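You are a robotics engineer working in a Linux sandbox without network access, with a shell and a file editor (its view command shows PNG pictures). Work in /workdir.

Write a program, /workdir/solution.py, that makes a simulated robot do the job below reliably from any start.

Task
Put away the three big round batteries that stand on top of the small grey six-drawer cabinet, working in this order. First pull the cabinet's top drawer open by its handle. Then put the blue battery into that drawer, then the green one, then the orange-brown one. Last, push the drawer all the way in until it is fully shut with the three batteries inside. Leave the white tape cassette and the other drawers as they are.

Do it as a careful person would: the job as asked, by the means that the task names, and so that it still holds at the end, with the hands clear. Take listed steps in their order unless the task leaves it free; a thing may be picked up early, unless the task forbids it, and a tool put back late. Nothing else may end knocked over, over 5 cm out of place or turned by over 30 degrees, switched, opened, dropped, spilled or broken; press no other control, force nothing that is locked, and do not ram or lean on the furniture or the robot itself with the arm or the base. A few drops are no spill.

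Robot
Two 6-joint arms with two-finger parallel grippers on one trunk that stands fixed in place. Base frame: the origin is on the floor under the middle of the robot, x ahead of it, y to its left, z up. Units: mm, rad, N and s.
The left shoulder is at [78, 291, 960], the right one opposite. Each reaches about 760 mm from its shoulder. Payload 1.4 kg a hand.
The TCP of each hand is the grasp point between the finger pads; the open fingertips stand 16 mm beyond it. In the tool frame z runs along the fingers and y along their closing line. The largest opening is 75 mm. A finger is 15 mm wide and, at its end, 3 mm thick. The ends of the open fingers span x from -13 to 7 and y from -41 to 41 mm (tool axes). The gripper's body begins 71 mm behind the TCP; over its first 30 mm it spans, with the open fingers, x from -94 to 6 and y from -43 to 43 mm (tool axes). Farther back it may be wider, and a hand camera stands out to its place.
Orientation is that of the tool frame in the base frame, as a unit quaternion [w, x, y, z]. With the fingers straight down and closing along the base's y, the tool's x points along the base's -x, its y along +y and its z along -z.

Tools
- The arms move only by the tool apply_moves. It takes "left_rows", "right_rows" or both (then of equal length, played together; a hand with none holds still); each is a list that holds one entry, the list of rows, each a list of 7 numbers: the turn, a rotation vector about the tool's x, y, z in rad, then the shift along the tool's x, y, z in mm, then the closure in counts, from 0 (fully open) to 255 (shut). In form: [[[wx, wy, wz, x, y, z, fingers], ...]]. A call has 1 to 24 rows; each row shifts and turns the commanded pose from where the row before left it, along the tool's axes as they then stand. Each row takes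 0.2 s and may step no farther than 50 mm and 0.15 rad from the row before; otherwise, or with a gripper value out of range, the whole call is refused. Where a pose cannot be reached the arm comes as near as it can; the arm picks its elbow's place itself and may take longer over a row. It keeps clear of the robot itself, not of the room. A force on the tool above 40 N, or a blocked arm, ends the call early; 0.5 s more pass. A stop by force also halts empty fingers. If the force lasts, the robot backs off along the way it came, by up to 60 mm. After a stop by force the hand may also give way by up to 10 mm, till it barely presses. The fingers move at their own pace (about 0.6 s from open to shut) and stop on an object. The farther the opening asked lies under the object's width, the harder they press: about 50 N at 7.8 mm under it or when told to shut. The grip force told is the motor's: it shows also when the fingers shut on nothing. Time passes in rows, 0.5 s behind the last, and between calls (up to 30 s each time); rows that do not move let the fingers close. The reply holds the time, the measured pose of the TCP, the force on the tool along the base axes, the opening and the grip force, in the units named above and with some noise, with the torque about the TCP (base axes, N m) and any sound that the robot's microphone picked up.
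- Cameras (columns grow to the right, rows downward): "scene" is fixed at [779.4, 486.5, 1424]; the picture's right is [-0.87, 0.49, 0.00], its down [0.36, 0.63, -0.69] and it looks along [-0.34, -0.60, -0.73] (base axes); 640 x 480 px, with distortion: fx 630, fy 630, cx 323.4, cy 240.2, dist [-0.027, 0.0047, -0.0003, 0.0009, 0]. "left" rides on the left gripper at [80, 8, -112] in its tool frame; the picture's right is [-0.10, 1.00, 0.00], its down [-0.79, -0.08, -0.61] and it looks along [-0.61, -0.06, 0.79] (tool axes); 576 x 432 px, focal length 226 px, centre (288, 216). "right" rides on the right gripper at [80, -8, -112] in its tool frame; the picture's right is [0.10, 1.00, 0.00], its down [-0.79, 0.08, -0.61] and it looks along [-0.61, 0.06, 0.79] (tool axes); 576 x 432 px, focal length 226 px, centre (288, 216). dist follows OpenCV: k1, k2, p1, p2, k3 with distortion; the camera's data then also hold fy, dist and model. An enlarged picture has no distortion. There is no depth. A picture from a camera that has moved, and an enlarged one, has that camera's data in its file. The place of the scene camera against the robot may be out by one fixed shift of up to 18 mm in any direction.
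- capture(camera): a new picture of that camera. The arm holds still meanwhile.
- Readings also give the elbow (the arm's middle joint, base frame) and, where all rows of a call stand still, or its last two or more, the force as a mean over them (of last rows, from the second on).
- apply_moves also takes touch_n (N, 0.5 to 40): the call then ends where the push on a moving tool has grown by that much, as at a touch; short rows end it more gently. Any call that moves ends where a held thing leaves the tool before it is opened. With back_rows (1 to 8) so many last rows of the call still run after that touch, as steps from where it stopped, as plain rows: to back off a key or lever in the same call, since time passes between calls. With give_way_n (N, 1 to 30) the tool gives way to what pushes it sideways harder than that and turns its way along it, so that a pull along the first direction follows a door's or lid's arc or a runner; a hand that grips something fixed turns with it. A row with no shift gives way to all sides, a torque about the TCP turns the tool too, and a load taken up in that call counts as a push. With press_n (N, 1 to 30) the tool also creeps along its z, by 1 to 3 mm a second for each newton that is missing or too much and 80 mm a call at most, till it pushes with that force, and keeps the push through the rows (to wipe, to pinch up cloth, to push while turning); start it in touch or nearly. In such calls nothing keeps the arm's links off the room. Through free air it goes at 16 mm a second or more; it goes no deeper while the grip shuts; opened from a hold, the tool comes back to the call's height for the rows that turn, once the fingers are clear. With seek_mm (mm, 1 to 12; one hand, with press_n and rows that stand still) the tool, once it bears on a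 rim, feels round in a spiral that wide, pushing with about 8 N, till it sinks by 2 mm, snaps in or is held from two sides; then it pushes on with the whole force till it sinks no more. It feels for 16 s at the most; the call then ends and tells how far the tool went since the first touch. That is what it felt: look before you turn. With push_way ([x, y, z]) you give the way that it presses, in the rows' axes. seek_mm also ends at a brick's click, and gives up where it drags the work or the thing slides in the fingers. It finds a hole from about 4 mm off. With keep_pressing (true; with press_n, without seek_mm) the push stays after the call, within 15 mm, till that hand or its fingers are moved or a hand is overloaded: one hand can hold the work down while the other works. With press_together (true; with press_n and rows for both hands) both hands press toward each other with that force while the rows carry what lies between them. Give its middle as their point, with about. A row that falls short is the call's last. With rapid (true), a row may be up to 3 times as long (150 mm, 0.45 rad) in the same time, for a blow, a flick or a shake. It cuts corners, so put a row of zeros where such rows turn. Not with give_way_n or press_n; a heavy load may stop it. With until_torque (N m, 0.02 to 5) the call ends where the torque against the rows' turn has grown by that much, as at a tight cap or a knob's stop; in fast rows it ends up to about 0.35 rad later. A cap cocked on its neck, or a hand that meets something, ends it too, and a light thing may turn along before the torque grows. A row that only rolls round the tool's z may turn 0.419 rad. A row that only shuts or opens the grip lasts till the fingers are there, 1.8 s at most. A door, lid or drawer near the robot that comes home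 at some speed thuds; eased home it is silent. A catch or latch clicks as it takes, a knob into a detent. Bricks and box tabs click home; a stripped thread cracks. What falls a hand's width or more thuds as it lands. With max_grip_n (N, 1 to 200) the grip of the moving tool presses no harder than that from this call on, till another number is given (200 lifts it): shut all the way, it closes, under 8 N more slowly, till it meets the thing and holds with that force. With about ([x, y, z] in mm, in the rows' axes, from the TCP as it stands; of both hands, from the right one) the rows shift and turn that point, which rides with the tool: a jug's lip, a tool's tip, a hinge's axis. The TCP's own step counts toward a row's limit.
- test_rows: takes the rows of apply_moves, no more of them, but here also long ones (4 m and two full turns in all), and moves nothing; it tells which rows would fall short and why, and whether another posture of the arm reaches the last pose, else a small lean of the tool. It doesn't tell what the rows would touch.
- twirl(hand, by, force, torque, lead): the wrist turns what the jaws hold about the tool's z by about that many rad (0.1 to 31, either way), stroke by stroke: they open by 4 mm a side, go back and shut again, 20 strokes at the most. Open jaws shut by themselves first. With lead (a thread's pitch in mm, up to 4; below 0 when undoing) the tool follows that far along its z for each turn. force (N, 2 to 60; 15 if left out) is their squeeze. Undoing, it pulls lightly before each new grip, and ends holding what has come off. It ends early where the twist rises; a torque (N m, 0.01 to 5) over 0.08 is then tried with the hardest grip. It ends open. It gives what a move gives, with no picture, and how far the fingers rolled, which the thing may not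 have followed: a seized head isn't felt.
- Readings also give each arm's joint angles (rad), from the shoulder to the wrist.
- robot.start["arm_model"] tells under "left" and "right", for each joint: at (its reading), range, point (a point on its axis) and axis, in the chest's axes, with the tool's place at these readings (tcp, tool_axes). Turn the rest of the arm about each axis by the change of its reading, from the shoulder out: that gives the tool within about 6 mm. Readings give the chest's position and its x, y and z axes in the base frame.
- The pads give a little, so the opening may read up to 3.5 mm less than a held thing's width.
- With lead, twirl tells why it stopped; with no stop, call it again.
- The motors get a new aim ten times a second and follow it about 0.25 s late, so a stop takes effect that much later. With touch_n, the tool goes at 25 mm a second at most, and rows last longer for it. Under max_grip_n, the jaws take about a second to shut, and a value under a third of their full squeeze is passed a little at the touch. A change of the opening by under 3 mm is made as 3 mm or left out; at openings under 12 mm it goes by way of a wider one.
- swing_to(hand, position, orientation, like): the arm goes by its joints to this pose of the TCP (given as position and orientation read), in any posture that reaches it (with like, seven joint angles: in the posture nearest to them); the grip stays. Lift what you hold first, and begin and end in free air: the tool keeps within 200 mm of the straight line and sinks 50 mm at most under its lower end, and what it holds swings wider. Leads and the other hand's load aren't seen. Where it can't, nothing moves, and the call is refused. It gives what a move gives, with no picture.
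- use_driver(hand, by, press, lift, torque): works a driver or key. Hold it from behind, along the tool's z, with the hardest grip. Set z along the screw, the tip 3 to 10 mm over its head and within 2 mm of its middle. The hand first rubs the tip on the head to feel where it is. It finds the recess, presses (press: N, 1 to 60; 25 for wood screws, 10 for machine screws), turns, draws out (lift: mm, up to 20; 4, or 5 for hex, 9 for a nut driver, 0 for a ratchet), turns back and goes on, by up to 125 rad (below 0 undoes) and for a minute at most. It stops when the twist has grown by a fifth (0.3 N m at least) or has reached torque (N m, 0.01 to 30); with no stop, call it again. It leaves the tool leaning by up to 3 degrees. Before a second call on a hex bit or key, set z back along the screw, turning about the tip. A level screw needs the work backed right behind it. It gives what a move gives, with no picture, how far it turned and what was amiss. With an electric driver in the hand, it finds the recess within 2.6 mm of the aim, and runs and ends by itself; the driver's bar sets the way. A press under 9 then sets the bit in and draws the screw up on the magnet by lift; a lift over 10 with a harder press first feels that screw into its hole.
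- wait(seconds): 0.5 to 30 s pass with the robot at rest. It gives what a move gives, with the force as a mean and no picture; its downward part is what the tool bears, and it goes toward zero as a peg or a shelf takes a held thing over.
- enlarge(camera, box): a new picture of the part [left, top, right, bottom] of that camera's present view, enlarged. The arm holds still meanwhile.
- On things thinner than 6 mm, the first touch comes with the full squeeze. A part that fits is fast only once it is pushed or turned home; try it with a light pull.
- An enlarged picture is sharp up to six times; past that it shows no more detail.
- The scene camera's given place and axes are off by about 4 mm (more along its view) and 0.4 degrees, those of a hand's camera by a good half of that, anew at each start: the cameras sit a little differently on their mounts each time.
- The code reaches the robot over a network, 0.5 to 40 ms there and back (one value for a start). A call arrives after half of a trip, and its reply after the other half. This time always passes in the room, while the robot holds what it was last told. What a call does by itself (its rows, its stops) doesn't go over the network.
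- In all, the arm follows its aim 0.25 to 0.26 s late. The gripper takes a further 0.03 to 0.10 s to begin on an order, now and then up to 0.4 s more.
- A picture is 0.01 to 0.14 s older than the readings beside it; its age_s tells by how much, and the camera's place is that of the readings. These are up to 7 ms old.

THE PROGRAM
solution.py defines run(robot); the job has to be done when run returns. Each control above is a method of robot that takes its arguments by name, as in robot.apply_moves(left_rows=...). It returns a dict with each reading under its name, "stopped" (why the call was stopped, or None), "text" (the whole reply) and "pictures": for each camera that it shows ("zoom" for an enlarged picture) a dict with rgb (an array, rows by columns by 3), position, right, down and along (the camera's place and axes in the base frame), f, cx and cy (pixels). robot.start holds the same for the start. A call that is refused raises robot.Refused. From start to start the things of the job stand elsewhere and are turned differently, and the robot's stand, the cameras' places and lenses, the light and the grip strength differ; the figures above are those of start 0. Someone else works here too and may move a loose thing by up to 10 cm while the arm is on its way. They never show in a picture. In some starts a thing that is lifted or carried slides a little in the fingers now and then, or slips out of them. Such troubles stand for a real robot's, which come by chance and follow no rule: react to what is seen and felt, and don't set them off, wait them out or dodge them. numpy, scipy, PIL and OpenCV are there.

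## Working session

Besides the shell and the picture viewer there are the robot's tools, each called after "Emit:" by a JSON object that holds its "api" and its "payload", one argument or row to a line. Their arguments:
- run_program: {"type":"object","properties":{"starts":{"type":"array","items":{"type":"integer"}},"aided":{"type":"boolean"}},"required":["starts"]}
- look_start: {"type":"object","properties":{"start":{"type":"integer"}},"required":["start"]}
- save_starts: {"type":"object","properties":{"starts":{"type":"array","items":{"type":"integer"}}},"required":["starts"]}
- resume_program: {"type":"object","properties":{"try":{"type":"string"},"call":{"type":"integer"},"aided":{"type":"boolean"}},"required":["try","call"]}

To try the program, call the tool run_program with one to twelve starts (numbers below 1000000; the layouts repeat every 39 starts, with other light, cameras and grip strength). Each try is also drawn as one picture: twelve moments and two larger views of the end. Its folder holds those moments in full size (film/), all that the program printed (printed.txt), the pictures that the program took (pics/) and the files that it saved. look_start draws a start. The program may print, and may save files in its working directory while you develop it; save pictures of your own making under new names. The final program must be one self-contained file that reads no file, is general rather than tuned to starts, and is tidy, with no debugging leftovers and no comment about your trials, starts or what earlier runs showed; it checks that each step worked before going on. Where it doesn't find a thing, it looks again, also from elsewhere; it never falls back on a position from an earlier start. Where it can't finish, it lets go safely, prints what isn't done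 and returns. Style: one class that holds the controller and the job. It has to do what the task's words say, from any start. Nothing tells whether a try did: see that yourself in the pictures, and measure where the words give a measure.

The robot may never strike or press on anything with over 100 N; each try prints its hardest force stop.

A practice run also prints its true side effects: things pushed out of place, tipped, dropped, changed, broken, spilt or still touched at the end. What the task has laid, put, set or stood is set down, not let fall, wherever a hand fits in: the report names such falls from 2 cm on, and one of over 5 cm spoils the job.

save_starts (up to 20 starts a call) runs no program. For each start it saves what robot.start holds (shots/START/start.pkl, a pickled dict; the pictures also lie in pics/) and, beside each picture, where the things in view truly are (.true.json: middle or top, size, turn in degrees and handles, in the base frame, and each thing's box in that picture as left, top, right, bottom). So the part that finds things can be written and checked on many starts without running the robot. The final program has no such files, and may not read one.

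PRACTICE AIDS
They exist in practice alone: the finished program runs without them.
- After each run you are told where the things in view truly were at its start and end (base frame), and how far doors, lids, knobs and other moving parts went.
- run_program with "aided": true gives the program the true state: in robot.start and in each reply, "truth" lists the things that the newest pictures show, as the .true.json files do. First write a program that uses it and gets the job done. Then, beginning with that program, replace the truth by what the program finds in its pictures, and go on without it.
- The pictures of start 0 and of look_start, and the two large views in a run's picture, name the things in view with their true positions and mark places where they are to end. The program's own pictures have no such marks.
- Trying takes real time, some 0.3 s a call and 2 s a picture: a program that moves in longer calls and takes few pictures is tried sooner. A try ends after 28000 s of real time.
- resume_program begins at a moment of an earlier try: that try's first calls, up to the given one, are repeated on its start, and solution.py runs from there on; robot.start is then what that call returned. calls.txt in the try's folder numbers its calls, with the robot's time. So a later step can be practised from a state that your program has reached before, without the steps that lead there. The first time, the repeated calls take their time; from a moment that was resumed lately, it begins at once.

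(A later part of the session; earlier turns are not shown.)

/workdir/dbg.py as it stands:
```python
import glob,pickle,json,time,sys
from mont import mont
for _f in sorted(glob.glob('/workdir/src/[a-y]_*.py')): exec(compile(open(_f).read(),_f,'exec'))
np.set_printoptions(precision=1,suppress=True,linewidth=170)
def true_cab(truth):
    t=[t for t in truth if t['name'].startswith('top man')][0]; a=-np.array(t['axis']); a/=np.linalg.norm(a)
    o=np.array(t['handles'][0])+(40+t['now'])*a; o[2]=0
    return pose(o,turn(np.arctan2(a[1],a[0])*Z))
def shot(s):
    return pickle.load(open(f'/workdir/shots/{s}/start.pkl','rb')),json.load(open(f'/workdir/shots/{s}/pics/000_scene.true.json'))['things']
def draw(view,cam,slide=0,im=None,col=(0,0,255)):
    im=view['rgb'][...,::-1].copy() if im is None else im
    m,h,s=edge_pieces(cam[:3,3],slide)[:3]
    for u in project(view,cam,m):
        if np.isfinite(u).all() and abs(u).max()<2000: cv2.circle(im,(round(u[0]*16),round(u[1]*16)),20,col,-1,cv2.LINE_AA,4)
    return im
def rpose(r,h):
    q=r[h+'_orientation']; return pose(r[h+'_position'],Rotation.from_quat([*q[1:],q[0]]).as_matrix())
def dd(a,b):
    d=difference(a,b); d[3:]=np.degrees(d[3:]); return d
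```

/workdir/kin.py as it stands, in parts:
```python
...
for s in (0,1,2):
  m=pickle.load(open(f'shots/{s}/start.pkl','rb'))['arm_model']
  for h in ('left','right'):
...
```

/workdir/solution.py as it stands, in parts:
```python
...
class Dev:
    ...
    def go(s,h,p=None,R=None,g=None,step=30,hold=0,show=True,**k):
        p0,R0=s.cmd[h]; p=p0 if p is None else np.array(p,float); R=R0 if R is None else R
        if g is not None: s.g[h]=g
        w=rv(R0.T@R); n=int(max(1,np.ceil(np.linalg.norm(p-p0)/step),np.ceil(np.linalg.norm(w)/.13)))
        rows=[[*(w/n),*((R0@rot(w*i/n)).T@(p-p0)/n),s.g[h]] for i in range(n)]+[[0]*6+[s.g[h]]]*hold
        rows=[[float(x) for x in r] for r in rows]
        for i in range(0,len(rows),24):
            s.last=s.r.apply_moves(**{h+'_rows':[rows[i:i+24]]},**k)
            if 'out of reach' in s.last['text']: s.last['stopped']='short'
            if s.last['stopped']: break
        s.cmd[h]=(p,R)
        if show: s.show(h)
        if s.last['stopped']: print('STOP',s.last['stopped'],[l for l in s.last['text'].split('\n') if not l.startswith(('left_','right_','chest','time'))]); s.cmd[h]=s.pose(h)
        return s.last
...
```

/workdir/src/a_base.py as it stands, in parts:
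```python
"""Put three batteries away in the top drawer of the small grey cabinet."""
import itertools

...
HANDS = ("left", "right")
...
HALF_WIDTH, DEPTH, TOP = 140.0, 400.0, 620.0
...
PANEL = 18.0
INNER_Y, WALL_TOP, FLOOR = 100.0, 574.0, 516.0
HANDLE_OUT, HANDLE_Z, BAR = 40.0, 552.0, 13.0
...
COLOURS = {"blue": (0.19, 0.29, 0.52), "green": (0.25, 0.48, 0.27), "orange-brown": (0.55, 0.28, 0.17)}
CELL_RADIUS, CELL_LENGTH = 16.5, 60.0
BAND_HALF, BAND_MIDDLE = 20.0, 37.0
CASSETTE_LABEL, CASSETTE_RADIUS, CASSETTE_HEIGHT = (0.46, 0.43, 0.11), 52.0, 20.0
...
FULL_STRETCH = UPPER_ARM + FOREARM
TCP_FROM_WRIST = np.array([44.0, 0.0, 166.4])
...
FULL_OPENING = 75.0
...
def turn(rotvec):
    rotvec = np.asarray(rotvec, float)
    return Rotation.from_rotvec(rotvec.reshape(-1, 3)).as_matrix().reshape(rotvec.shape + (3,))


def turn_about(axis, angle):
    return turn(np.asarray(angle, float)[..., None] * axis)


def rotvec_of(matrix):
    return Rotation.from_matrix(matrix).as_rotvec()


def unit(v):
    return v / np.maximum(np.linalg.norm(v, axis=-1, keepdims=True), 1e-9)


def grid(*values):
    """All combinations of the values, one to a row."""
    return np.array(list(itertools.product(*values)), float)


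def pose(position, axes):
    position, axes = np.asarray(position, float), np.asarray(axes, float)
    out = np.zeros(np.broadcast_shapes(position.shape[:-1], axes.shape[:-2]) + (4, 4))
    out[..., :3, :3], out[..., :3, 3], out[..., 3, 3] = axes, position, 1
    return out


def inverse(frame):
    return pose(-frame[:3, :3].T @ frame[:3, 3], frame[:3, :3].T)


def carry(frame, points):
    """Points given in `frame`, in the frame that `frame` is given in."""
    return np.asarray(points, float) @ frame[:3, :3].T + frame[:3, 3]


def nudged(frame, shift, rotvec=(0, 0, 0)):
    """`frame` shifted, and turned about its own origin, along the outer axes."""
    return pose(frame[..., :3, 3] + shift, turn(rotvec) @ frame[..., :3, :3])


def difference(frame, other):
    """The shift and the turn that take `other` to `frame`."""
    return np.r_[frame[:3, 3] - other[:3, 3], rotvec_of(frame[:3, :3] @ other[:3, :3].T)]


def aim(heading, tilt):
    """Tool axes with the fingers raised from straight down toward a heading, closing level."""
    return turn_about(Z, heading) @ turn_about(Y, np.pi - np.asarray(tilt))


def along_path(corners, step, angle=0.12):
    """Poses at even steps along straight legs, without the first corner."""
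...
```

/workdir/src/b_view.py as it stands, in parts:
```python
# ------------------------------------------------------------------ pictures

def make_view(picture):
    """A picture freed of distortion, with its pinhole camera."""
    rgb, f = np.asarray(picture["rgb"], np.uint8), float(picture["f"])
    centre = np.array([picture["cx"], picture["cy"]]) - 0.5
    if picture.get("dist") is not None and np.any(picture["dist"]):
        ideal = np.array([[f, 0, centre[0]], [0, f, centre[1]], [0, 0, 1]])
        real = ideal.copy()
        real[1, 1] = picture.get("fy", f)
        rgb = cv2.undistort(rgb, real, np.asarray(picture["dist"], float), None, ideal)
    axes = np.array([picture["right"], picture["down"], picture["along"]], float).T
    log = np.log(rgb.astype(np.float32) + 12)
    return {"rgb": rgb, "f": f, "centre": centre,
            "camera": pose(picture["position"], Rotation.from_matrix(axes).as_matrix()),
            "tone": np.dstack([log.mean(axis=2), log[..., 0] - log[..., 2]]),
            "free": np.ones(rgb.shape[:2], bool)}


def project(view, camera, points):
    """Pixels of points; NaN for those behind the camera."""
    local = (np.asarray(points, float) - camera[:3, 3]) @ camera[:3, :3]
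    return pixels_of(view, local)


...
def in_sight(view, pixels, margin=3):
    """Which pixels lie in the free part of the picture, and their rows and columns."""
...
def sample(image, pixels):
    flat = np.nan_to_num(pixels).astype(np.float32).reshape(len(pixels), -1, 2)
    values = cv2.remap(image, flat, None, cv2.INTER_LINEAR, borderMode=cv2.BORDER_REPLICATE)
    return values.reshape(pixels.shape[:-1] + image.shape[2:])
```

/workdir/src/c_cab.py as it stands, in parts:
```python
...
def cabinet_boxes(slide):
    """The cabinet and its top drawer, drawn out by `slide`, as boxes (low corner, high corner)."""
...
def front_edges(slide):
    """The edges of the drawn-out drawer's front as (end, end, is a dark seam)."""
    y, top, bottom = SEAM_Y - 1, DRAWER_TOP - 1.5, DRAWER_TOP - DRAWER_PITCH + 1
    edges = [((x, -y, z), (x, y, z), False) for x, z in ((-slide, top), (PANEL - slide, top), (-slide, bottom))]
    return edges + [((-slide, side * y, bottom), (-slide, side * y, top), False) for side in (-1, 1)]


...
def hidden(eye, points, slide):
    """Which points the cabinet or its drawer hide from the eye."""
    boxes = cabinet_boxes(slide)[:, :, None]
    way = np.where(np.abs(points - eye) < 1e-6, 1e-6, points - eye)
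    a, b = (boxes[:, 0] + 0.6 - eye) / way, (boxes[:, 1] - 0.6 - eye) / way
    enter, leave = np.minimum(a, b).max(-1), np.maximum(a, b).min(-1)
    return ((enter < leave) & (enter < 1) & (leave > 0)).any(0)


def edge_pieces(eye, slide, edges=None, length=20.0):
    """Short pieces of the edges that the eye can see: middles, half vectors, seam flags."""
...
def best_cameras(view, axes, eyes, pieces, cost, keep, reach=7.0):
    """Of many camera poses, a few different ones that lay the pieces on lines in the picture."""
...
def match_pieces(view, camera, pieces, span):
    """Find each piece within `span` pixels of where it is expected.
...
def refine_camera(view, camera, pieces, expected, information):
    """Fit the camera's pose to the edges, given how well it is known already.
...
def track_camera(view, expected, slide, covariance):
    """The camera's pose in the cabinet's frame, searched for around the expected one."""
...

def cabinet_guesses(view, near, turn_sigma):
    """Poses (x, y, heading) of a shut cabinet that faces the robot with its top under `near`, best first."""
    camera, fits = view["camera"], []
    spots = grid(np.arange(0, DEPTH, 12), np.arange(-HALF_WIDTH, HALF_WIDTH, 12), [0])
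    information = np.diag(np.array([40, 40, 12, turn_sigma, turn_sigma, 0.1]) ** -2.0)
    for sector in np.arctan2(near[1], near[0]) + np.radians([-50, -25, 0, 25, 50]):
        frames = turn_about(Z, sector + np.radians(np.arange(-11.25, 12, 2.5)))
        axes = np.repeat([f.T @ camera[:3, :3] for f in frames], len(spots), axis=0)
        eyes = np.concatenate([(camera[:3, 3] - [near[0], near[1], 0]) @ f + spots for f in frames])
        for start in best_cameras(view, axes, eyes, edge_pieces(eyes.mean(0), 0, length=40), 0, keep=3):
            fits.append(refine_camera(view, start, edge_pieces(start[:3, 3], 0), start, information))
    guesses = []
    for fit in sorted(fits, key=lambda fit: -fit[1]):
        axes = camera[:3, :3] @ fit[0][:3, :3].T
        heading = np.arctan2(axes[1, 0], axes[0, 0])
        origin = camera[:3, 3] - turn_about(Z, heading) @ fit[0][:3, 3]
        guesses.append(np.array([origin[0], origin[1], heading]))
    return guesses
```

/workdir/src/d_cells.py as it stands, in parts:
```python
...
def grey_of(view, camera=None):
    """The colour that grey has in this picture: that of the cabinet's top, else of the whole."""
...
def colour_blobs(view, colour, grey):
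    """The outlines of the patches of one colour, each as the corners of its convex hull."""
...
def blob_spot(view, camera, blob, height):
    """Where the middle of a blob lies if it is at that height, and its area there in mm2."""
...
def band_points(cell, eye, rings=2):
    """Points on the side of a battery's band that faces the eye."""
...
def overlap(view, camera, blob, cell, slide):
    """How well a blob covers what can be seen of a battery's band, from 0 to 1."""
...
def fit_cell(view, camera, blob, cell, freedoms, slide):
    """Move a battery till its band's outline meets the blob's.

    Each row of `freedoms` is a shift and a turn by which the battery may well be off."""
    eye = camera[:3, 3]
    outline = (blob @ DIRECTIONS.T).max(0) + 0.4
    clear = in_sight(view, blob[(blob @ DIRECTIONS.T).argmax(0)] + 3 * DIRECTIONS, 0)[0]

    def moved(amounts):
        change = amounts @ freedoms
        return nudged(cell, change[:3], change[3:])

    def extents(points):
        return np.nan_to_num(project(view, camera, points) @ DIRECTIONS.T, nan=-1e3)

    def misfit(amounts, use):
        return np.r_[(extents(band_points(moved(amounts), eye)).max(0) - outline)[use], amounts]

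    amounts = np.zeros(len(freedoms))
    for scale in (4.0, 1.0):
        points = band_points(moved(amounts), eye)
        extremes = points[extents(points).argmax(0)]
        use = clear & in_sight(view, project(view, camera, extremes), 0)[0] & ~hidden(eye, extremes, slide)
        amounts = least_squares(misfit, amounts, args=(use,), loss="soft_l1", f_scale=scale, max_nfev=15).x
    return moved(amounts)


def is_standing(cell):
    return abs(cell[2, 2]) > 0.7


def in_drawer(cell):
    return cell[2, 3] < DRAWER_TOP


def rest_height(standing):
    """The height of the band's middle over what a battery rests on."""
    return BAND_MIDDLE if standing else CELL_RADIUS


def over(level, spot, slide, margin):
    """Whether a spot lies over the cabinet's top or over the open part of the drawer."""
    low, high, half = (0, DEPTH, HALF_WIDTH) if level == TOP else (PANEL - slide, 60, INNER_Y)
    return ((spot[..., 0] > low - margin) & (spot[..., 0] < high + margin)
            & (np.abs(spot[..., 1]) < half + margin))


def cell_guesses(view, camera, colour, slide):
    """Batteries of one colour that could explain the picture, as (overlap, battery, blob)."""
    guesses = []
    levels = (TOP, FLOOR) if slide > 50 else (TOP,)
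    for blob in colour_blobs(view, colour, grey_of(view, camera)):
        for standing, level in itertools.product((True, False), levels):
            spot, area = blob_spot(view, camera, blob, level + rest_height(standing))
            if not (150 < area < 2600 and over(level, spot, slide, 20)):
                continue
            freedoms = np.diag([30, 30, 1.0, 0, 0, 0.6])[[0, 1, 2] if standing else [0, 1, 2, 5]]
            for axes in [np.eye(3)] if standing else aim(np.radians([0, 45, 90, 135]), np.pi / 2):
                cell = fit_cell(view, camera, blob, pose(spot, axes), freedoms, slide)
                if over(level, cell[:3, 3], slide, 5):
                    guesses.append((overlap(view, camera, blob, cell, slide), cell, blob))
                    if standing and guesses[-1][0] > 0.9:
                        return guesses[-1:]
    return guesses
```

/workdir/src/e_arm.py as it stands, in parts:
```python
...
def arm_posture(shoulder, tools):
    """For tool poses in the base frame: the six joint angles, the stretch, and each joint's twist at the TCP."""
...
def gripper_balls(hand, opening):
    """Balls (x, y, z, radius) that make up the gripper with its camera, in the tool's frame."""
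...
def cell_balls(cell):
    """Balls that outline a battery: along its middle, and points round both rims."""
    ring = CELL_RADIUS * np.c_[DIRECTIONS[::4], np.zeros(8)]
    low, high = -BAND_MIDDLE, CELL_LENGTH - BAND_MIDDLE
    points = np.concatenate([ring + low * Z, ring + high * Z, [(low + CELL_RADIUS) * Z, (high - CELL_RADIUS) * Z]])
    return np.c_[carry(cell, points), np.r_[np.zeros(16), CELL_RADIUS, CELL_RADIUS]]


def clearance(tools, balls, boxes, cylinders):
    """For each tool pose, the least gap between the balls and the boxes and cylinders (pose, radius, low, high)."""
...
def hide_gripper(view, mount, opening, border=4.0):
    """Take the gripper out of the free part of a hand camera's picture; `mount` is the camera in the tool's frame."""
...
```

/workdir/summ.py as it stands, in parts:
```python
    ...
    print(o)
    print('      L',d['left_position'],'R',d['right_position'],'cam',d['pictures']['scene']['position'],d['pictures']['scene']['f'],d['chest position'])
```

```bash
cd /workdir; python3 - <<'E'
s=open('src/a_base.py').read()
s=s.replace("BAND_HALF, BAND_MIDDLE = 20.0, 37.0","BAND_HALF, BAND_MIDDLE = 18.6, 36.5")
open('src/a_base.py','w').write(s)
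s=open('src/d_cells.py').read()
s=s.replace(".max(0) + 0.4",".max(0) + 1.2")
a=s.index("    def misfit(amounts, use)"); b=s.index("def is_standing")
s=s[:a]+'''    def misfit(amounts, weights):
        return np.r_[(extents(band_points(moved(amounts), eye)).max(0) - outline) * weights, amounts]

    amounts = np.zeros(len(freedoms))
    for scale in (50.0, 3.0, 1.5):
        points = band_points(moved(amounts), eye)
        reached = extents(points)
        extremes = points[reached.argmax(0)]
        use = clear & in_sight(view, project(view, camera, extremes), 0)[0] & ~hidden(eye, extremes, slide)
        weights = 0.35 * use / np.hypot(1, (reached.max(0) - outline) / scale)
        amounts = least_squares(misfit, amounts, args=(weights,), max_nfev=8).x
    return moved(amounts)


'''+s[b:]
a=s.index("def cell_guesses")
s=s[:a]+'''def cell_guesses(view, camera, blobs, slide):
    """Batteries at rest that could explain the blobs, each with its blob."""
    guesses = []
    for blob, level in itertools.product(blobs, (TOP, FLOOR) if slide > 50 else (TOP,)):
        for standing in (True, False):
            spot, area = blob_spot(view, camera, blob, level + rest_height(standing))
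            if not (150 < area < 3000 and over(level, spot, slide, 40)):
                continue
            freedoms = np.diag([30, 30, 1.5, 0, 0, 0.6])[[0, 1, 2] if standing else [0, 1, 2, 5]]
            fits = [fit_cell(view, camera, blob, pose(spot, axes), freedoms, slide)
                    for axes in ([np.eye(3)] if standing else aim(np.radians([0, 45, 90, 135]), np.pi / 2))]
            match, cell = max(((overlap(view, camera, blob, c, slide), c) for c in fits), key=lambda m: m[0])
            if match > 0.55 and over(level, cell[:3, 3], slide, 3):
                guesses.append((cell, blob))
                if match > 0.92:
                    break
    return guesses


def batteries_spot(views):
    """Roughly where the batteries stand in the base frame: the best group of patches of their colours and size."""
    found = []
    for view, (name, colour) in itertools.product(views, COLOURS.items()):
        for blob in colour_blobs(view, colour, grey_of(view)):
            spot, area = blob_spot(view, view["camera"], blob, TOP + BAND_MIDDLE)
            if 400 < area < 1800 and spot[0] > 200 and np.hypot(*spot[:2]) < 1100:
                found.append(((view["name"], name), spot))
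    groups = [{key: other for key, other in sorted(found, key=lambda f: -np.linalg.norm(f[1] - spot))
               if np.linalg.norm(other - spot) < 260} for _, spot in found]
    group = max(groups, key=len, default={})
    return np.mean(list(group.values()), axis=0) if len(group) >= 2 else None


'''
open('src/d_cells.py','w').write(s)
s=open('src/c_cab.py').read()
a=s.index("def cabinet_guesses")
s=s[:a]+'''def cabinet_guesses(view, near, turn_sigma):
    """Camera poses from which the picture could show a shut cabinet that faces the robot
    with its top under `near` (base frame), best first."""
    camera, fits = view["camera"], []
    spots = grid(np.arange(0, DEPTH, 12), np.arange(-HALF_WIDTH, HALF_WIDTH, 12), [0])
    information = np.diag(np.array([40, 40, 12, turn_sigma, turn_sigma, 0.1]) ** -2.0)
    for sector in np.arctan2(near[1], near[0]) + np.radians([-50, -25, 0, 25, 50]):
        frames = turn_about(Z, sector + np.radians(np.arange(-11.25, 12, 2.5)))
        axes = np.repeat([f.T @ camera[:3, :3] for f in frames], len(spots), axis=0)
        eyes = np.concatenate([(camera[:3, 3] - [near[0], near[1], 0]) @ f + spots for f in frames])
        for start in best_cameras(view, axes, eyes, edge_pieces(eyes.mean(0), 0, length=40), 0, keep=3):
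            fits.append(refine_camera(view, start, edge_pieces(start[:3, 3], 0), start, information))
    return [fit[0] for fit in sorted(fits, key=lambda fit: -fit[1])]


def slide_support(view, camera, slide):
    """How well the picture shows the drawer's front drawn out by `slide`."""
    pieces = edge_pieces(camera[:3, 3], slide, front_edges(slide))
    index, found, _, weights = match_pieces(view, camera, pieces, 3)
    misfit = np.linalg.norm(found - project(view, camera, pieces[0][index]), axis=1)
    return float(weights @ np.exp(-0.5 * misfit ** 2))


'''
open('src/c_cab.py','w').write(s)
s=open('src/b_view.py').read()
s=s.replace("def make_view(picture):",'def make_view(picture, name="scene"):').replace('return {"rgb": rgb,','return {"name": name, "rgb": rgb,')
s=s.replace("flat = np.nan_to_num(pixels)","flat = np.nan_to_num(pixels)")
open('src/b_view.py','w').write(s)
E
cat > src/f_ctl.py <<'E'
class BatteryJob:
    """The robot's controller and the job. Poses are true ones in the cabinet's frame unless said otherwise."""

    # Where the parts of the calibration lie in the state: the cabinet (x, y, heading), the scene
    # camera (shift, turn), and for each arm its joints' offsets and the tool's own shift and turn.
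    PARTS = {"cabinet": slice(0, 3), "scene": slice(3, 9), "left": slice(9, 21), "right": slice(21, 33)}
    SIGMAS = np.r_[60, 60, 0.12, [11] * 3, [0.006] * 3, ([0.008] * 6 + [3.5] * 3 + [0.045] * 3) * 2]
    DRIFT = {"scene": np.repeat([0.7, 0.0005], 3), "hand": np.repeat([0, 1.2, 0.006], [6, 3, 3])}

    def __init__(self, robot):
        self.robot, self.reading = robot, robot.start
        self.command, self.opening, self.shoulder, self.limits, self.mount = {}, {}, {}, {}, {}
        chest = np.array(robot.start["chest position"])
        for hand in HANDS:
            model = robot.start["arm_model"][hand]
            self.command[hand] = self.read_pose(hand)
            self.opening[hand] = robot.start[hand + "_width"]
            self.shoulder[hand] = chest + [*model["point"][0][:2], model["point"][1][2]]
            ranges = np.delete(model["range"], 2, axis=0)
            ranges[0], ranges[2, 0], ranges[4] = (-2.0, 2.0), -np.inf, ranges[4] - np.pi / 2
            self.limits[hand] = ranges.T
            self.mount[hand] = inverse(self.command[hand]) @ make_view(robot.start["pictures"][hand])["camera"]
        self.scene = make_view(robot.start["pictures"]["scene"])
        self.lens = {"scene": self.scene, **{hand: make_view(robot.start["pictures"][hand]) for hand in HANDS}}
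        self.state, self.covariance = np.zeros(len(self.SIGMAS)), np.diag(self.SIGMAS ** 2)
        self.slide, self.cells, self.cassette = 0.0, {}, None
        self.holding = None
        self.steps = ["open the top drawer", *(f"put the {name} battery in" for name in COLOURS), "shut the drawer"]

    # -------------------------------------------------------------- readings and their correction

    def read_pose(self, hand):
        """The tool's pose as the motors tell it, in the base frame."""
        w, x, y, z = self.reading[hand + "_orientation"]
        return pose(self.reading[hand + "_position"], Rotation.from_quat([x, y, z, w]).as_matrix())

    def width(self, hand):
        return self.reading[hand + "_width"]

    def cabinet(self, state=None):
        x, y, heading = (self.state if state is None else state)[self.PARTS["cabinet"]]
        return pose([x, y, 0], turn_about(Z, heading))

    def reading_error(self, hand, read, state):
        """The shift and the turn from tool poses as read to the true ones."""
        offsets = state[self.PARTS[hand]]
        twist = arm_posture(self.shoulder[hand], read)[2] @ offsets[:6]
        return twist[..., :3] + read[..., :3, :3] @ offsets[6:9], twist[..., 3:] + read[..., :3, :3] @ offsets[9:]

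    def true_pose(self, hand, read=None, state=None):
        read = self.read_pose(hand) if read is None else read
        state = self.state if state is None else state
        return inverse(self.cabinet(state)) @ nudged(read, *self.reading_error(hand, read, state))

    def as_read(self, hand, tools):
        """What the motors would tell with the tool at these poses."""
        read = true = self.cabinet() @ tools
        for _ in range(2):
            shift, rotvec = self.reading_error(hand, read, self.state)
            read = nudged(true, -shift, -rotvec)
        return read

    def room(self, hand, tools):
        """How far these poses leave the joints from their ends (rad) and the arm from its full stretch (mm)."""
        angles, stretch, _ = arm_posture(self.shoulder[hand], self.as_read(hand, tools))
        low, high = self.limits[hand]
        return np.minimum(angles - low, high - angles).min(-1), FULL_STRETCH - stretch

    def shoulder_at(self, hand):
        return carry(inverse(self.cabinet()), self.shoulder[hand])

    def heading_to(self, hand, points):
        out = points - self.shoulder_at(hand)
        return np.arctan2(out[..., 1], out[..., 0])

    # -------------------------------------------------------------- moving

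    def rows_for(self, hand, path):
        """The rows that take the command through poses as read."""
        closure = round(255 * (1 - self.opening[hand] / FULL_OPENING))
        steps = [inverse(a) @ b for a, b in zip([self.command[hand], *path], path)]
        return [[*rotvec_of(step[:3, :3]).tolist(), *step[:3, 3].tolist(), closure] for step in steps]

    def within_reach(self, hand, read):
        for _ in range(3):
            excess = np.maximum(arm_posture(self.shoulder[hand], read)[1] - FULL_STRETCH + 0.2, 0)
            read = nudged(read, -excess[..., None] * unit(read[..., :3, 3] - self.shoulder[hand]))
        return read

    def play(self, hand, corners, step=40.0):
        """Take the command through poses as read. Returns why it ended early, if it did."""
        path = self.within_reach(hand, along_path([self.command[hand], *corners], step))
        for first in range(0, len(path), 24):
            part = path[first:first + 24]
            self.reading = self.robot.apply_moves(**{hand + "_rows": [self.rows_for(hand, part)]})
            short = [text for key, text in self.reading.items() if "out of reach" in key]
            if self.reading["stopped"] or short:
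                self.command[hand] = self.read_pose(hand)
                return self.reading["stopped"] or short[0]
            self.command[hand] = part[-1]
        return None

    def move(self, hand, corners, step=40.0):
        trouble = self.play(hand, self.as_read(hand, np.array(corners)), step)
        if trouble:
            raise RuntimeError(f"the {hand} arm was stopped: {trouble}")

    def shift(self, hand, by, step=20.0):
        """Shift the command, so that what it already makes up for stays made up for."""
        return self.play(hand, [nudged(self.command[hand], self.cabinet()[:3, :3] @ by)], step)

    def settle(self, hand, target, tolerance=1.5, tries=4):
        """Make up for the joints' friction until the tool is at the target."""
        goal = self.within_reach(hand, self.as_read(hand, target))
        for _ in range(tries):
            miss = difference(goal, self.read_pose(hand))
            command = nudged(self.command[hand], miss[:3], 0.5 * miss[3:])
            if np.linalg.norm(miss[:3]) < tolerance or np.linalg.norm(command[:3, 3] - goal[:3, 3]) > 22:
                break
            self.play(hand, [command])
        return np.linalg.norm(difference(goal, self.read_pose(hand))[:3])

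    def grip(self, hand, opening):
        """Open or shut the fingers and wait for them."""
        self.opening[hand] = opening
        self.play(hand, [self.command[hand]] * 3)
        return self.width(hand)

    def first_short_row(self, hand, corners):
        """The index of the first of these poses that the robot says it cannot get to, else their number."""
        reply = self.robot.test_rows(**{hand + "_rows": [self.rows_for(hand, self.as_read(hand, np.array(corners)))]})
        short = [text for key, text in reply.items() if "fall short" in key and "row" in str(text)]
        return int(re.search(r"\d+", short[0]).group()) - 1 if short else len(corners)

    # -------------------------------------------------------------- seeing

    def camera_of(self, view, state=None):
        state = self.state if state is None else state
        if view["name"] == "scene":
            offsets = state[self.PARTS["scene"]]
            return inverse(self.cabinet(state)) @ nudged(view["camera"], offsets[:3], offsets[3:])
        mount = self.mount[view["name"]]
        return self.true_pose(view["name"], view["camera"] @ inverse(mount), state) @ mount

    def picture(self, name, around=None, size=None):
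        """A new picture, enlarged to about `size` mm around a point of the cabinet's frame if one is given."""
        box = None
        if around is not None:
            lens = self.lens[name]
            camera = self.camera_of(lens) if name == "scene" else self.true_pose(name) @ self.mount[name]
            frame = np.array(lens["free"].shape[::-1])
            part = size * lens["f"] / np.linalg.norm(around - camera[:3, 3]) / frame[0]
            half = np.clip(part, 0.2, 1) * frame / 2
            middle = np.clip(project(lens, camera, around), half, frame - half)
            if part < 0.9 and np.isfinite(middle).all():
                box = [int(v) for v in (*(middle - half), *(middle + half))]
        reply = self.robot.enlarge(camera=name, box=box) if box else self.robot.capture(camera=name)
        view = make_view(reply["pictures"]["zoom" if box else name], name)
        if name != "scene":
            hide_gripper(view, self.mount[name], self.width(name))
        return view

    def calibrate(self, view, start=None):
        """Correct the state by where the cabinet's edges lie in a picture. Returns their support, 0 if too weak."""
        name, part = view["name"], self.PARTS[view["name"]]
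        covariance = self.covariance.copy()
        covariance[part, part] += np.diag(self.DRIFT["scene" if name == "scene" else "hand"] ** 2)
        expected = self.camera_of(view)
        slopes = np.zeros((6, len(self.state)))
        for i in np.r_[self.PARTS["cabinet"], part]:
            probe = 0.01 * self.SIGMAS[i]
            slopes[:, i] = difference(self.camera_of(view, self.state + probe * np.eye(len(self.state))[i]),
                                      expected) / probe
        spread = slopes @ covariance @ slopes.T
        if start is None:
            camera, support, share, information = track_camera(view, expected, self.slide, spread)
        else:
            pieces = edge_pieces(start[:3, 3], self.slide)
            camera, support, share, information = refine_camera(view, start, pieces, expected, np.linalg.inv(spread))
        if support < 15 or share < 0.5:
            return 0.0
        gain = covariance @ slopes.T @ np.linalg.inv(spread)
        for _ in range(2):
            self.state = self.state + gain @ difference(camera, self.camera_of(view))
        self.covariance = covariance + gain @ (np.linalg.inv(information) - spread) @ gain.T
        return support

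    def look(self, name, around=None, size=None):
        view = self.picture(name, around, size)
        view["support"] = self.calibrate(view)
        return view

    def look_round(self):
        """Pictures of the cabinet's top and the drawer by all cameras."""
        middle = np.array([(DEPTH - self.slide) / 2, 0, TOP])
        return [self.look(name, middle, 650 + self.slide) for name in ("scene", *HANDS)]

    def best_cell(self, name, views):
        """The battery at rest that best explains all the pictures, or None."""
        seen = []
        for view in views:
            camera = self.camera_of(view)
            seen.append((view, camera, colour_blobs(view, COLOURS[name], grey_of(view, camera))))
        best, most = None, 0.6
        for view, camera, blobs in seen:
            for cell, _ in cell_guesses(view, camera, blobs, self.slide):
                score = sum(max((overlap(v, c, blob, cell, self.slide) for blob in b), default=0) for v, c, b in seen)
                score *= 1.0 if is_standing(cell) else 0.93
                if score > most:
                    best, most = cell, score
        return best

    def note_things(self, views):
        """Note where the batteries and the cassette are. Returns the names of the batteries seen."""
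        found = {name: cell for name in COLOURS if (cell := self.best_cell(name, views)) is not None}
        self.cells.update(found)
        labels = []
        for view in views:
            camera = self.camera_of(view)
            for blob in colour_blobs(view, CASSETTE_LABEL, grey_of(view, camera)):
                spot, area = blob_spot(view, camera, blob, TOP + CASSETTE_HEIGHT)
                if 500 < area < 5000 and over(TOP, spot, 0, 0):
                    labels.append((cv2.contourArea(blob.astype(np.float32)), spot))
        if labels:
            self.cassette = max(labels, key=lambda label: label[0])[1]
        return set(found)

    def measure_slide(self, views, low, high):
        """How far the pictures show the drawer drawn out, or None."""
        cameras = [self.camera_of(view) for view in views]
        slides = np.arange(max(low, PANEL + 1), high, 1.5)
        supports = [sum(slide_support(v, c, slide) for v, c in zip(views, cameras)) for slide in slides]
        return float(slides[np.argmax(supports)]) if max(supports, default=0) > 12 else None

E
cat > src/g_plan.py <<'E'
    # -------------------------------------------------------------- planning

    def cylinders(self, without=None, margin=0.0):
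        """The loose things, as `clearance` takes them."""
        things = [(cell, CELL_RADIUS + margin, -BAND_MIDDLE - (0 if is_standing(cell) else 1),
                   CELL_LENGTH - BAND_MIDDLE + (1 if is_standing(cell) else 14))
                  for name, cell in self.cells.items() if name != without]
        if self.cassette is not None:
            things.append((pose(self.cassette, np.eye(3)), CASSETTE_RADIUS + margin, -CASSETTE_HEIGHT, 0))
        return things

    def boxes(self):
        """The cabinet, the drawer and its handle."""
        handle = [(-self.slide - HANDLE_OUT - BAR / 2, -62, HANDLE_Z - 9), (-self.slide, 62, HANDLE_Z + 9)]
        return np.concatenate([cabinet_boxes(self.slide), [handle]])

    def route(self, hand, goal, balls, rises, gap, without=None, start=None):
        """Corners of a way up, across and down to the goal: the lowest one that is clear and within reach."""
        start = self.true_pose(hand) if start is None else start
        level = max(start[2, 3], goal[2, 3])
        across = unit(np.cross(Z, goal[:3, 3] - start[:3, 3]))
        for rise, aside in itertools.product(rises, (0, 50, -50, 100, -100)):
            a, b = (nudged(end, (level + rise - end[2, 3]) * Z) for end in (start, goal))
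            change = difference(b, a) / 2
            corners = [a, nudged(a, change[:3] + aside * across, change[3:]), b]
            path = along_path([a, *corners], 12)
            joints, stretch = self.room(hand, path)
            if aside and without and abs(corners[1][1, 3]) > INNER_Y:
                continue
            if (joints.min() > 0.03 and stretch.min() > -4
                    and clearance(path, balls, self.boxes(), self.cylinders(without)).min() > gap):
                return [*corners, goal]
        return None

    def grasp_choices(self, hand, cell):
        """Tool poses that would take a battery, with their tilts, how far the fingers' ends
        pass its widest part, and the width between them."""
        out = self.heading_to(hand, cell[:3, 3])
        if is_standing(cell):
            headings = out + np.radians([0, -4, 4, *np.arange(-70, 71, 10)])
            kinds = [(tilt, 16, 15) for tilt in (10, 18, 25, 32, 38, 44, 49, 54, 59)]
            kinds += [(tilt, 9, 12) for tilt in (54, 59, 63)] + [(66, bite, 9) for bite in (9, 4)]
            kinds += [(68, bite, 8) for bite in (2, 0, -2, -4, -6, -8)]
            rows = np.array([(heading, *kind, 2 * CELL_RADIUS) for heading in headings for kind in kinds])
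            spots = cell[:3, 3] + (CELL_LENGTH - BAND_MIDDLE - rows[:, 3:4]) * Z
        else:
            along = np.arctan2(cell[1, 2], cell[0, 2])
            rows = np.array([(along + k * np.pi / 2, tilt, bite, 0, CELL_LENGTH if k % 2 else 2 * CELL_RADIUS)
                             for k in range(4) for tilt in range(-30, 51, 10) for bite in (9, 6)])
            spots = cell[:3, 3]
        axes = aim(rows[:, 0], np.radians(rows[:, 1]))
        return pose(spots - (16 - rows[:, 2:3]) * axes[..., 2], axes), rows[:, 1], rows[:, 2], rows[:, 4]

    def hover_over(self, hand, grasps):
        """Poses behind and above grasps, with all of the gripper higher than the batteries."""
        balls = gripper_balls(hand, FULL_OPENING)
        lowest = (grasps[..., 2:3, :3] @ balls[:, :3].T - balls[:, 3]).min(-1) + grasps[..., 2:3, 3]
        rise = np.maximum(TOP + CELL_LENGTH + 18 - lowest, 50)
        return nudged(grasps, rise * Z - 25 * grasps[..., :3, 2] * [1, 1, 0])

    def grasp_plans(self, hand, name):
        """The feasible ways for a hand to take a battery, as (merit, tool pose, tilt, bite, opening)."""
        tools, tilts, bites, widths = self.grasp_choices(hand, self.cells[name])
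        joints, stretch = self.room(hand, tools)
        hovers = self.hover_over(hand, tools)
        joints = np.minimum(joints, self.room(hand, hovers)[0])
        plans = []
        for opening in (FULL_OPENING, 58.0):
            keep = np.flatnonzero((joints > 0.06) & (stretch > 0) & (opening > widths + 12))
            if not len(keep):
                continue
            way = tools[keep] + np.array([0, 0.25, 0.5, 0.75])[:, None, None, None] * (hovers - tools)[keep]
            balls = gripper_balls(hand, opening)
            gaps = np.minimum(clearance(way, balls, [], self.cylinders(name)).min(0),
                              clearance(tools[keep], balls, self.boxes(), []) + 3)
            merits = (1.5 * np.minimum(gaps, 16) + 0.4 * np.minimum(stretch[keep], 20)
                      + 25 * np.minimum(joints[keep], 0.25) + 2 * bites[keep] - 0.12 * np.abs(tilts[keep] - 20)
                      + 0.15 * opening - 0.3 * widths[keep])
            plans += [(merit, tools[i], tilts[i], bites[i], opening)
                      for merit, i, gap in zip(merits, keep, gaps) if gap > 4]
        return sorted(plans, key=lambda plan: -plan[0])

    def resting(self, cell):
        """The battery's axes, turned the least that lets it stand or lie flat."""
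        axis = cell[:3, 2]
        wanted = np.sign(axis[2]) * Z if is_standing(cell) else unit(axis * [1, 1, 0])
        return turn(unit(np.cross(axis, wanted)) * np.arccos(np.clip(axis @ wanted, -1, 1))) @ cell[:3, :3]

    def place_plans(self, hand, name, tool, cell, opening, level):
        """Where a battery, held as `cell` in `tool`, can be set down on the drawer's floor or
        the cabinet's top, as (merit, tool pose, battery pose), best first."""
        standing = is_standing(cell)
        height = level + rest_height(standing)
        if level == FLOOR:
            spots = grid(np.arange(-28, PANEL - self.slide + 25, -14), np.arange(-70, 71, 14), [height])
        else:
            spots = grid(np.arange(40, 260, 20), np.arange(-100, 101, 20), [height])
        if not len(spots):
            return []
        held = inverse(tool) @ cell
        axes = self.resting(cell)
        closing = (axes @ held[:3, :3].T)[:, 1]
        turns = (self.heading_to(hand, spots)[:, None] + np.radians(np.arange(-50, 51, 10))
                 - np.arctan2(-closing[0], closing[1]))
        cells = pose(spots[:, None], turn_about(Z, turns) @ axes).reshape(-1, 4, 4)
        tools = cells @ inverse(held)
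        joints, stretch = self.room(hand, tools)
        wrists = carry(self.cabinet(), tools[:, :3, 3] - tools[:, :3, :3] @ TCP_FROM_WRIST)
        keep = (joints > 0.1) & (stretch > 6) & (wrists[:, 0] > self.WRIST_NEAREST)
        if not keep.any():
            return []
        cells, tools, joints, stretch = cells[keep], tools[keep], joints[keep], stretch[keep]
        things, balls = self.cylinders(name), gripper_balls(hand, opening)
        gaps = clearance(tools, balls, [], things)
        for rise in (0, 25, 50) if level == FLOOR else (0,):
            gaps = np.minimum(gaps, clearance(nudged(tools, rise * Z), balls, self.boxes(), []) + 3 * (level == TOP))
        outline = cell_balls(np.eye(4))
        beside = clearance(cells, outline, [], things)
        gaps = np.minimum(gaps, beside)
        merits = 1.5 * np.minimum(gaps, 18) + 0.2 * np.minimum(stretch, 25) + 25 * np.minimum(joints, 0.3)
        spots = cells[:, :3, 3]
        if level == FLOOR:
            walls = clearance(nudged(cells, 40 * Z), outline, self.boxes(), [])
            gaps = np.minimum(gaps, walls)
            merits += 0.5 * np.minimum(walls, 24) + 0.03 * np.abs(spots[:, 1]) + 0.015 * spots[:, 0]
        else:
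            nearest = np.min([np.linalg.norm((spots - self.shoulder_at(h))[:, :2], axis=1) for h in HANDS], axis=0)
            merits += 0.3 * np.minimum(beside, 70) - 0.15 * nearest
        return [(merits[i], tools[i], cells[i]) for i in np.argsort(-merits)[:40] if gaps[i] > 7]

    def plan_pick(self, name, hands=HANDS):
        """The best way to take a battery, as (hand, tool pose, bite, opening), or None."""
        cell, ranked = self.cells[name], []
        for hand in hands:
            tried = set()
            for merit, tool, tilt, bite, opening in self.grasp_plans(hand, name):
                kind = tilt, round(abs(tool[:3, 1] @ cell[:3, 2]))
                if kind in tried or len(tried) == 5:
                    continue
                tried.add(kind)
                places = bite >= self.FIRM_BITE and self.place_plans(
                    hand, name, tool, cell, self.release_opening(tool, cell), FLOOR)
                ranked.append((merit + (places[0][0] if places else 20), (hand, tool, bite, opening)))
        return max(ranked, key=lambda plan: plan[0])[1] if ranked else None

    def release_opening(self, tool, cell):
        by_the_ends = abs(tool[:3, 1] @ cell[:3, 2]) > 0.7
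        return FULL_OPENING if by_the_ends else 2 * CELL_RADIUS + 21

    def handle_pose(self, slide, roll, lean):
        """The grip on the handle: one finger behind the bar, leaning away from the cabinet while that is near."""
        tilt = np.radians(np.interp(slide, [0, 20, 130], [35, 35, 10]))
        axes = turn_about(X, lean) @ aim(0, tilt) @ turn_about(Z, roll)
        return pose([-slide - HANDLE_OUT, 0, HANDLE_Z] - 2 * axes[:, 2], axes)

    def handle_approach(self, grip):
        """From well above the handle to just before the fingers are round it."""
        before = nudged(grip, -45 * unit(grip[:3, 2] - 0.3 * Z))
        return [nudged(before, [-10, 0, TOP + 130 - before[2, 3]]), before]

    def plan_pull(self):
        """The hand and the grip that can draw the drawer out farthest, as (hand, roll, lean, slide)."""
        slides = np.r_[self.slide, np.arange(self.WIDE_OPEN + 10, max(self.slide, 95), -10)[::-1]]
        ranked = []
        for hand, roll, lean in itertools.product(HANDS, np.radians([-90, 90]), np.radians([0, -15, 15, -30, 30])):
            grips = [self.handle_pose(slide, roll, lean) for slide in slides]
            corners = [*self.handle_approach(grips[0]), *grips]
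            joints, stretch = self.room(hand, np.array(corners))
            fine = np.cumprod((joints > 0.12) & (stretch > 8)).sum()
            if fine > 4:
                ranked.append((min(joints[:fine].min(), 0.3) + min(stretch[:fine].min(), 30) / 100 - 0.3 * abs(lean),
                               hand, roll, lean, corners[:fine]))
        best = None
        for _, hand, roll, lean, corners in sorted(ranked, key=lambda plan: -plan[0]):
            if best and slides[len(corners) - 4] <= best[3]:
                continue
            count = self.first_short_row(hand, corners)
            if count > 4 and (best is None or slides[count - 4] > best[3]):
                best = hand, roll, lean, slides[count - 4]
        return best

E
cat > src/h_job.py <<'E'
    # -------------------------------------------------------------- the job

    WIDE_OPEN = 280.0
    FIRM_BITE = 8.0
    WRIST_NEAREST = 250.0

    def lookout(self, hand, target, swing=0.0):
        """A high pose (base frame) near the hand's shoulder from which its camera looks at a point."""
        out = target - self.shoulder[hand]
        heading = np.arctan2(out[1], out[0])
        spot = self.shoulder[hand] + turn_about(Z, heading + swing) @ [270, 0, 0]
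        out = target - spot
        tilt = np.arctan2(np.hypot(*out[:2]) + 120, 50 - out[2]) - np.radians(16)
        return pose(spot, aim(np.arctan2(out[1], out[0]), np.clip(tilt, 0.1, 0.7)))

    def park(self, hand, x=120.0, swing=0.0):
        """Raise an empty hand and take it back to where it overlooks the cabinet."""
        here = self.true_pose(hand)
        if here[2, 3] < TOP + 125:
            self.shift(hand, (TOP + 145 - here[2, 3]) * Z, 30)
            if self.true_pose(hand)[2, 3] < TOP + 100:
                self.shift(hand, 15 * X)
                self.shift(hand, (TOP + 145 - self.true_pose(hand)[2, 3]) * Z, 30)
        self.opening[hand] = FULL_OPENING
        goal = self.lookout(hand, carry(self.cabinet(), [x, 0, TOP]), swing)
        if np.abs(difference(goal, self.command[hand]) / np.repeat([20, 0.05], 3)).max() > 1:
            trouble = self.play(hand, [goal], 45)
            if trouble:
                raise RuntimeError(f"the {hand} arm was stopped: {trouble}")

    def find_cabinet(self):
        """Find the cabinet, and with it how far the cameras and the hands are from where they are read."""
        near = batteries_spot([make_view(self.robot.start["pictures"][name], name) for name in ("scene", *HANDS)])
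        for swing, bearing in ((0, 0), (0.25, 0.6), (-0.25, -0.6), (0, 0)):
            target = turn_about(Z, bearing) @ [680, 0, TOP] if near is None else near
            for hand in HANDS:
                self.opening[hand] = FULL_OPENING
                self.play(hand, [self.lookout(hand, target, swing)], 45)
            self.state, self.covariance = np.zeros(len(self.SIGMAS)), np.diag(self.SIGMAS ** 2)
            views = [self.picture(name, None if near is None else near, 800) for name in ("scene", *HANDS)]
            near = batteries_spot(views)
            if near is not None and self.agree_on_cabinet(views, near):
                return
        raise RuntimeError("the cabinet was not found")

    def agree_on_cabinet(self, views, near):
        """Take the guess of the cabinet's place that the pictures bear out best; two must show it clearly."""
        best = (0, None, None)
        for view in views:
            for camera in cabinet_guesses(view, near, 0.007 if view["name"] == "scene" else 0.05)[:2]:
                axes = view["camera"][:3, :3] @ camera[:3, :3].T
                heading = np.arctan2(axes[1, 0], axes[0, 0])
                self.state, self.covariance = np.zeros(len(self.SIGMAS)), np.diag(self.SIGMAS ** 2)
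                self.state[:3] = *(view["camera"][:3, 3] - turn_about(Z, heading) @ camera[:3, 3])[:2], heading
                supports = [self.calibrate(view, camera)]
                if supports[0]:
                    supports += [self.calibrate(other) for other in views if other is not view]
                if sum(support > 60 for support in supports) >= 2 and sum(supports) > best[0]:
                    best = sum(supports), self.state, self.covariance
            if best[0] > 270:
                break
        if best[0]:
            _, self.state, self.covariance = best
        return bool(best[0])

    def take_handle(self, hand, roll, lean):
        """Shut the fingers on the handle's bar. Returns whether they have it."""
        grip = self.handle_pose(self.slide, roll, lean)
        above, before = self.handle_approach(grip)
        self.opening[hand] = 40.0 if self.slide < 60 else 32.0
        self.move(hand, [above])
        self.look(hand)
        self.move(hand, [before], 30)
        self.look(hand)
        self.settle(hand, before, 2.0, 3)
        self.shift(hand, grip[:3, 3] - self.true_pose(hand)[:3, 3], 12)
        if self.settle(hand, grip, 2.0, 3) < 8 and abs(self.grip(hand, 0) - BAR) < 4:
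            return True
        self.leave_handle(hand)
        return False

    def slide_in_hand(self, hand):
        tool = self.true_pose(hand)
        return -HANDLE_OUT - carry(tool, 2 * Z)[0]

    def leave_handle(self, hand):
        """Stop pulling or pushing, let go, and draw the fingers out upward."""
        lead = difference(self.command[hand], self.read_pose(hand))
        self.play(hand, [nudged(self.command[hand], -0.7 * lead[:3], -0.7 * lead[3:])])
        near_cabinet = self.slide_in_hand(hand) < 60
        self.grip(hand, 36.0 if near_cabinet else 30.0)
        back = -self.true_pose(hand)[:3, 2]
        self.shift(hand, 55 * (unit(back + 0.3 * Z) if near_cabinet else unit(back * [0.3, 1, 1])), 14)

    def open_drawer(self):
        for _ in range(4):
            self.note_things(self.look_round())
            plan = self.plan_pull()
            if plan is None:
                break
            hand, roll, lean, wanted = plan
            if self.take_handle(hand, roll, lean):
                slides = np.arange(self.slide, wanted, 10)[1:]
                pull = [self.handle_pose(slide, roll, lean) for slide in (*slides, wanted)]
                self.play(hand, self.as_read(hand, np.array(pull[:5])), 5)
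                self.play(hand, self.as_read(hand, np.array(pull[5:] or pull[-1:])), 11)
                felt, held = self.slide_in_hand(hand), abs(self.width(hand) - BAR) < 4
                self.leave_handle(hand)
                self.slide, self.handle_grip = max(felt, 0), (hand, roll, lean)
                self.park(hand, -self.slide / 2)
                views = [self.picture(name, np.array([-self.slide / 2, 0, TOP]), 750) for name in ("scene", hand)]
                seen = self.measure_slide(views, felt - 15 if held else 0, felt + 15)
                self.slide = seen or (self.slide if held else 0.0)
                print(f"The drawer is {self.slide:.0f} mm open.")
                if self.slide > wanted - 25:
                    return
            self.park(hand)
        if self.slide < 120:
            raise RuntimeError("the drawer could not be opened")

    def find_cell(self, name):
        """Look for a battery, and again from other places if it isn't seen."""
        for x, swing in ((120, 0), (-self.slide / 2, 0), (120, 0.3), (0, -0.3)):
            for hand in HANDS:
                self.park(hand, x, swing)
            if name in self.note_things(self.look_round()):
                return self.cells[name]
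        raise RuntimeError(f"the {name} battery is nowhere to be seen")

    def close_look(self, hand, name):
        """Fit a battery anew in an enlarged picture of the hand's camera. Returns whether it is where it was."""
        cell = self.cells[name]
        view = self.picture(hand, cell[:3, 3], 130)
        camera = self.camera_of(view)
        freedoms = np.diag([15, 15, 2.5, 0, 0, 0.3])[[0, 1, 2] if is_standing(cell) else [0, 1, 2, 5]]
        for blob in colour_blobs(view, COLOURS[name], self.grey[hand]):
            if overlap(view, camera, blob, cell, self.slide) > 0.1:
                fit = fit_cell(view, camera, blob, cell, freedoms, self.slide)
                if overlap(view, camera, blob, fit, self.slide) > 0.8:
                    self.cells[name] = fit
                    return True
        return False

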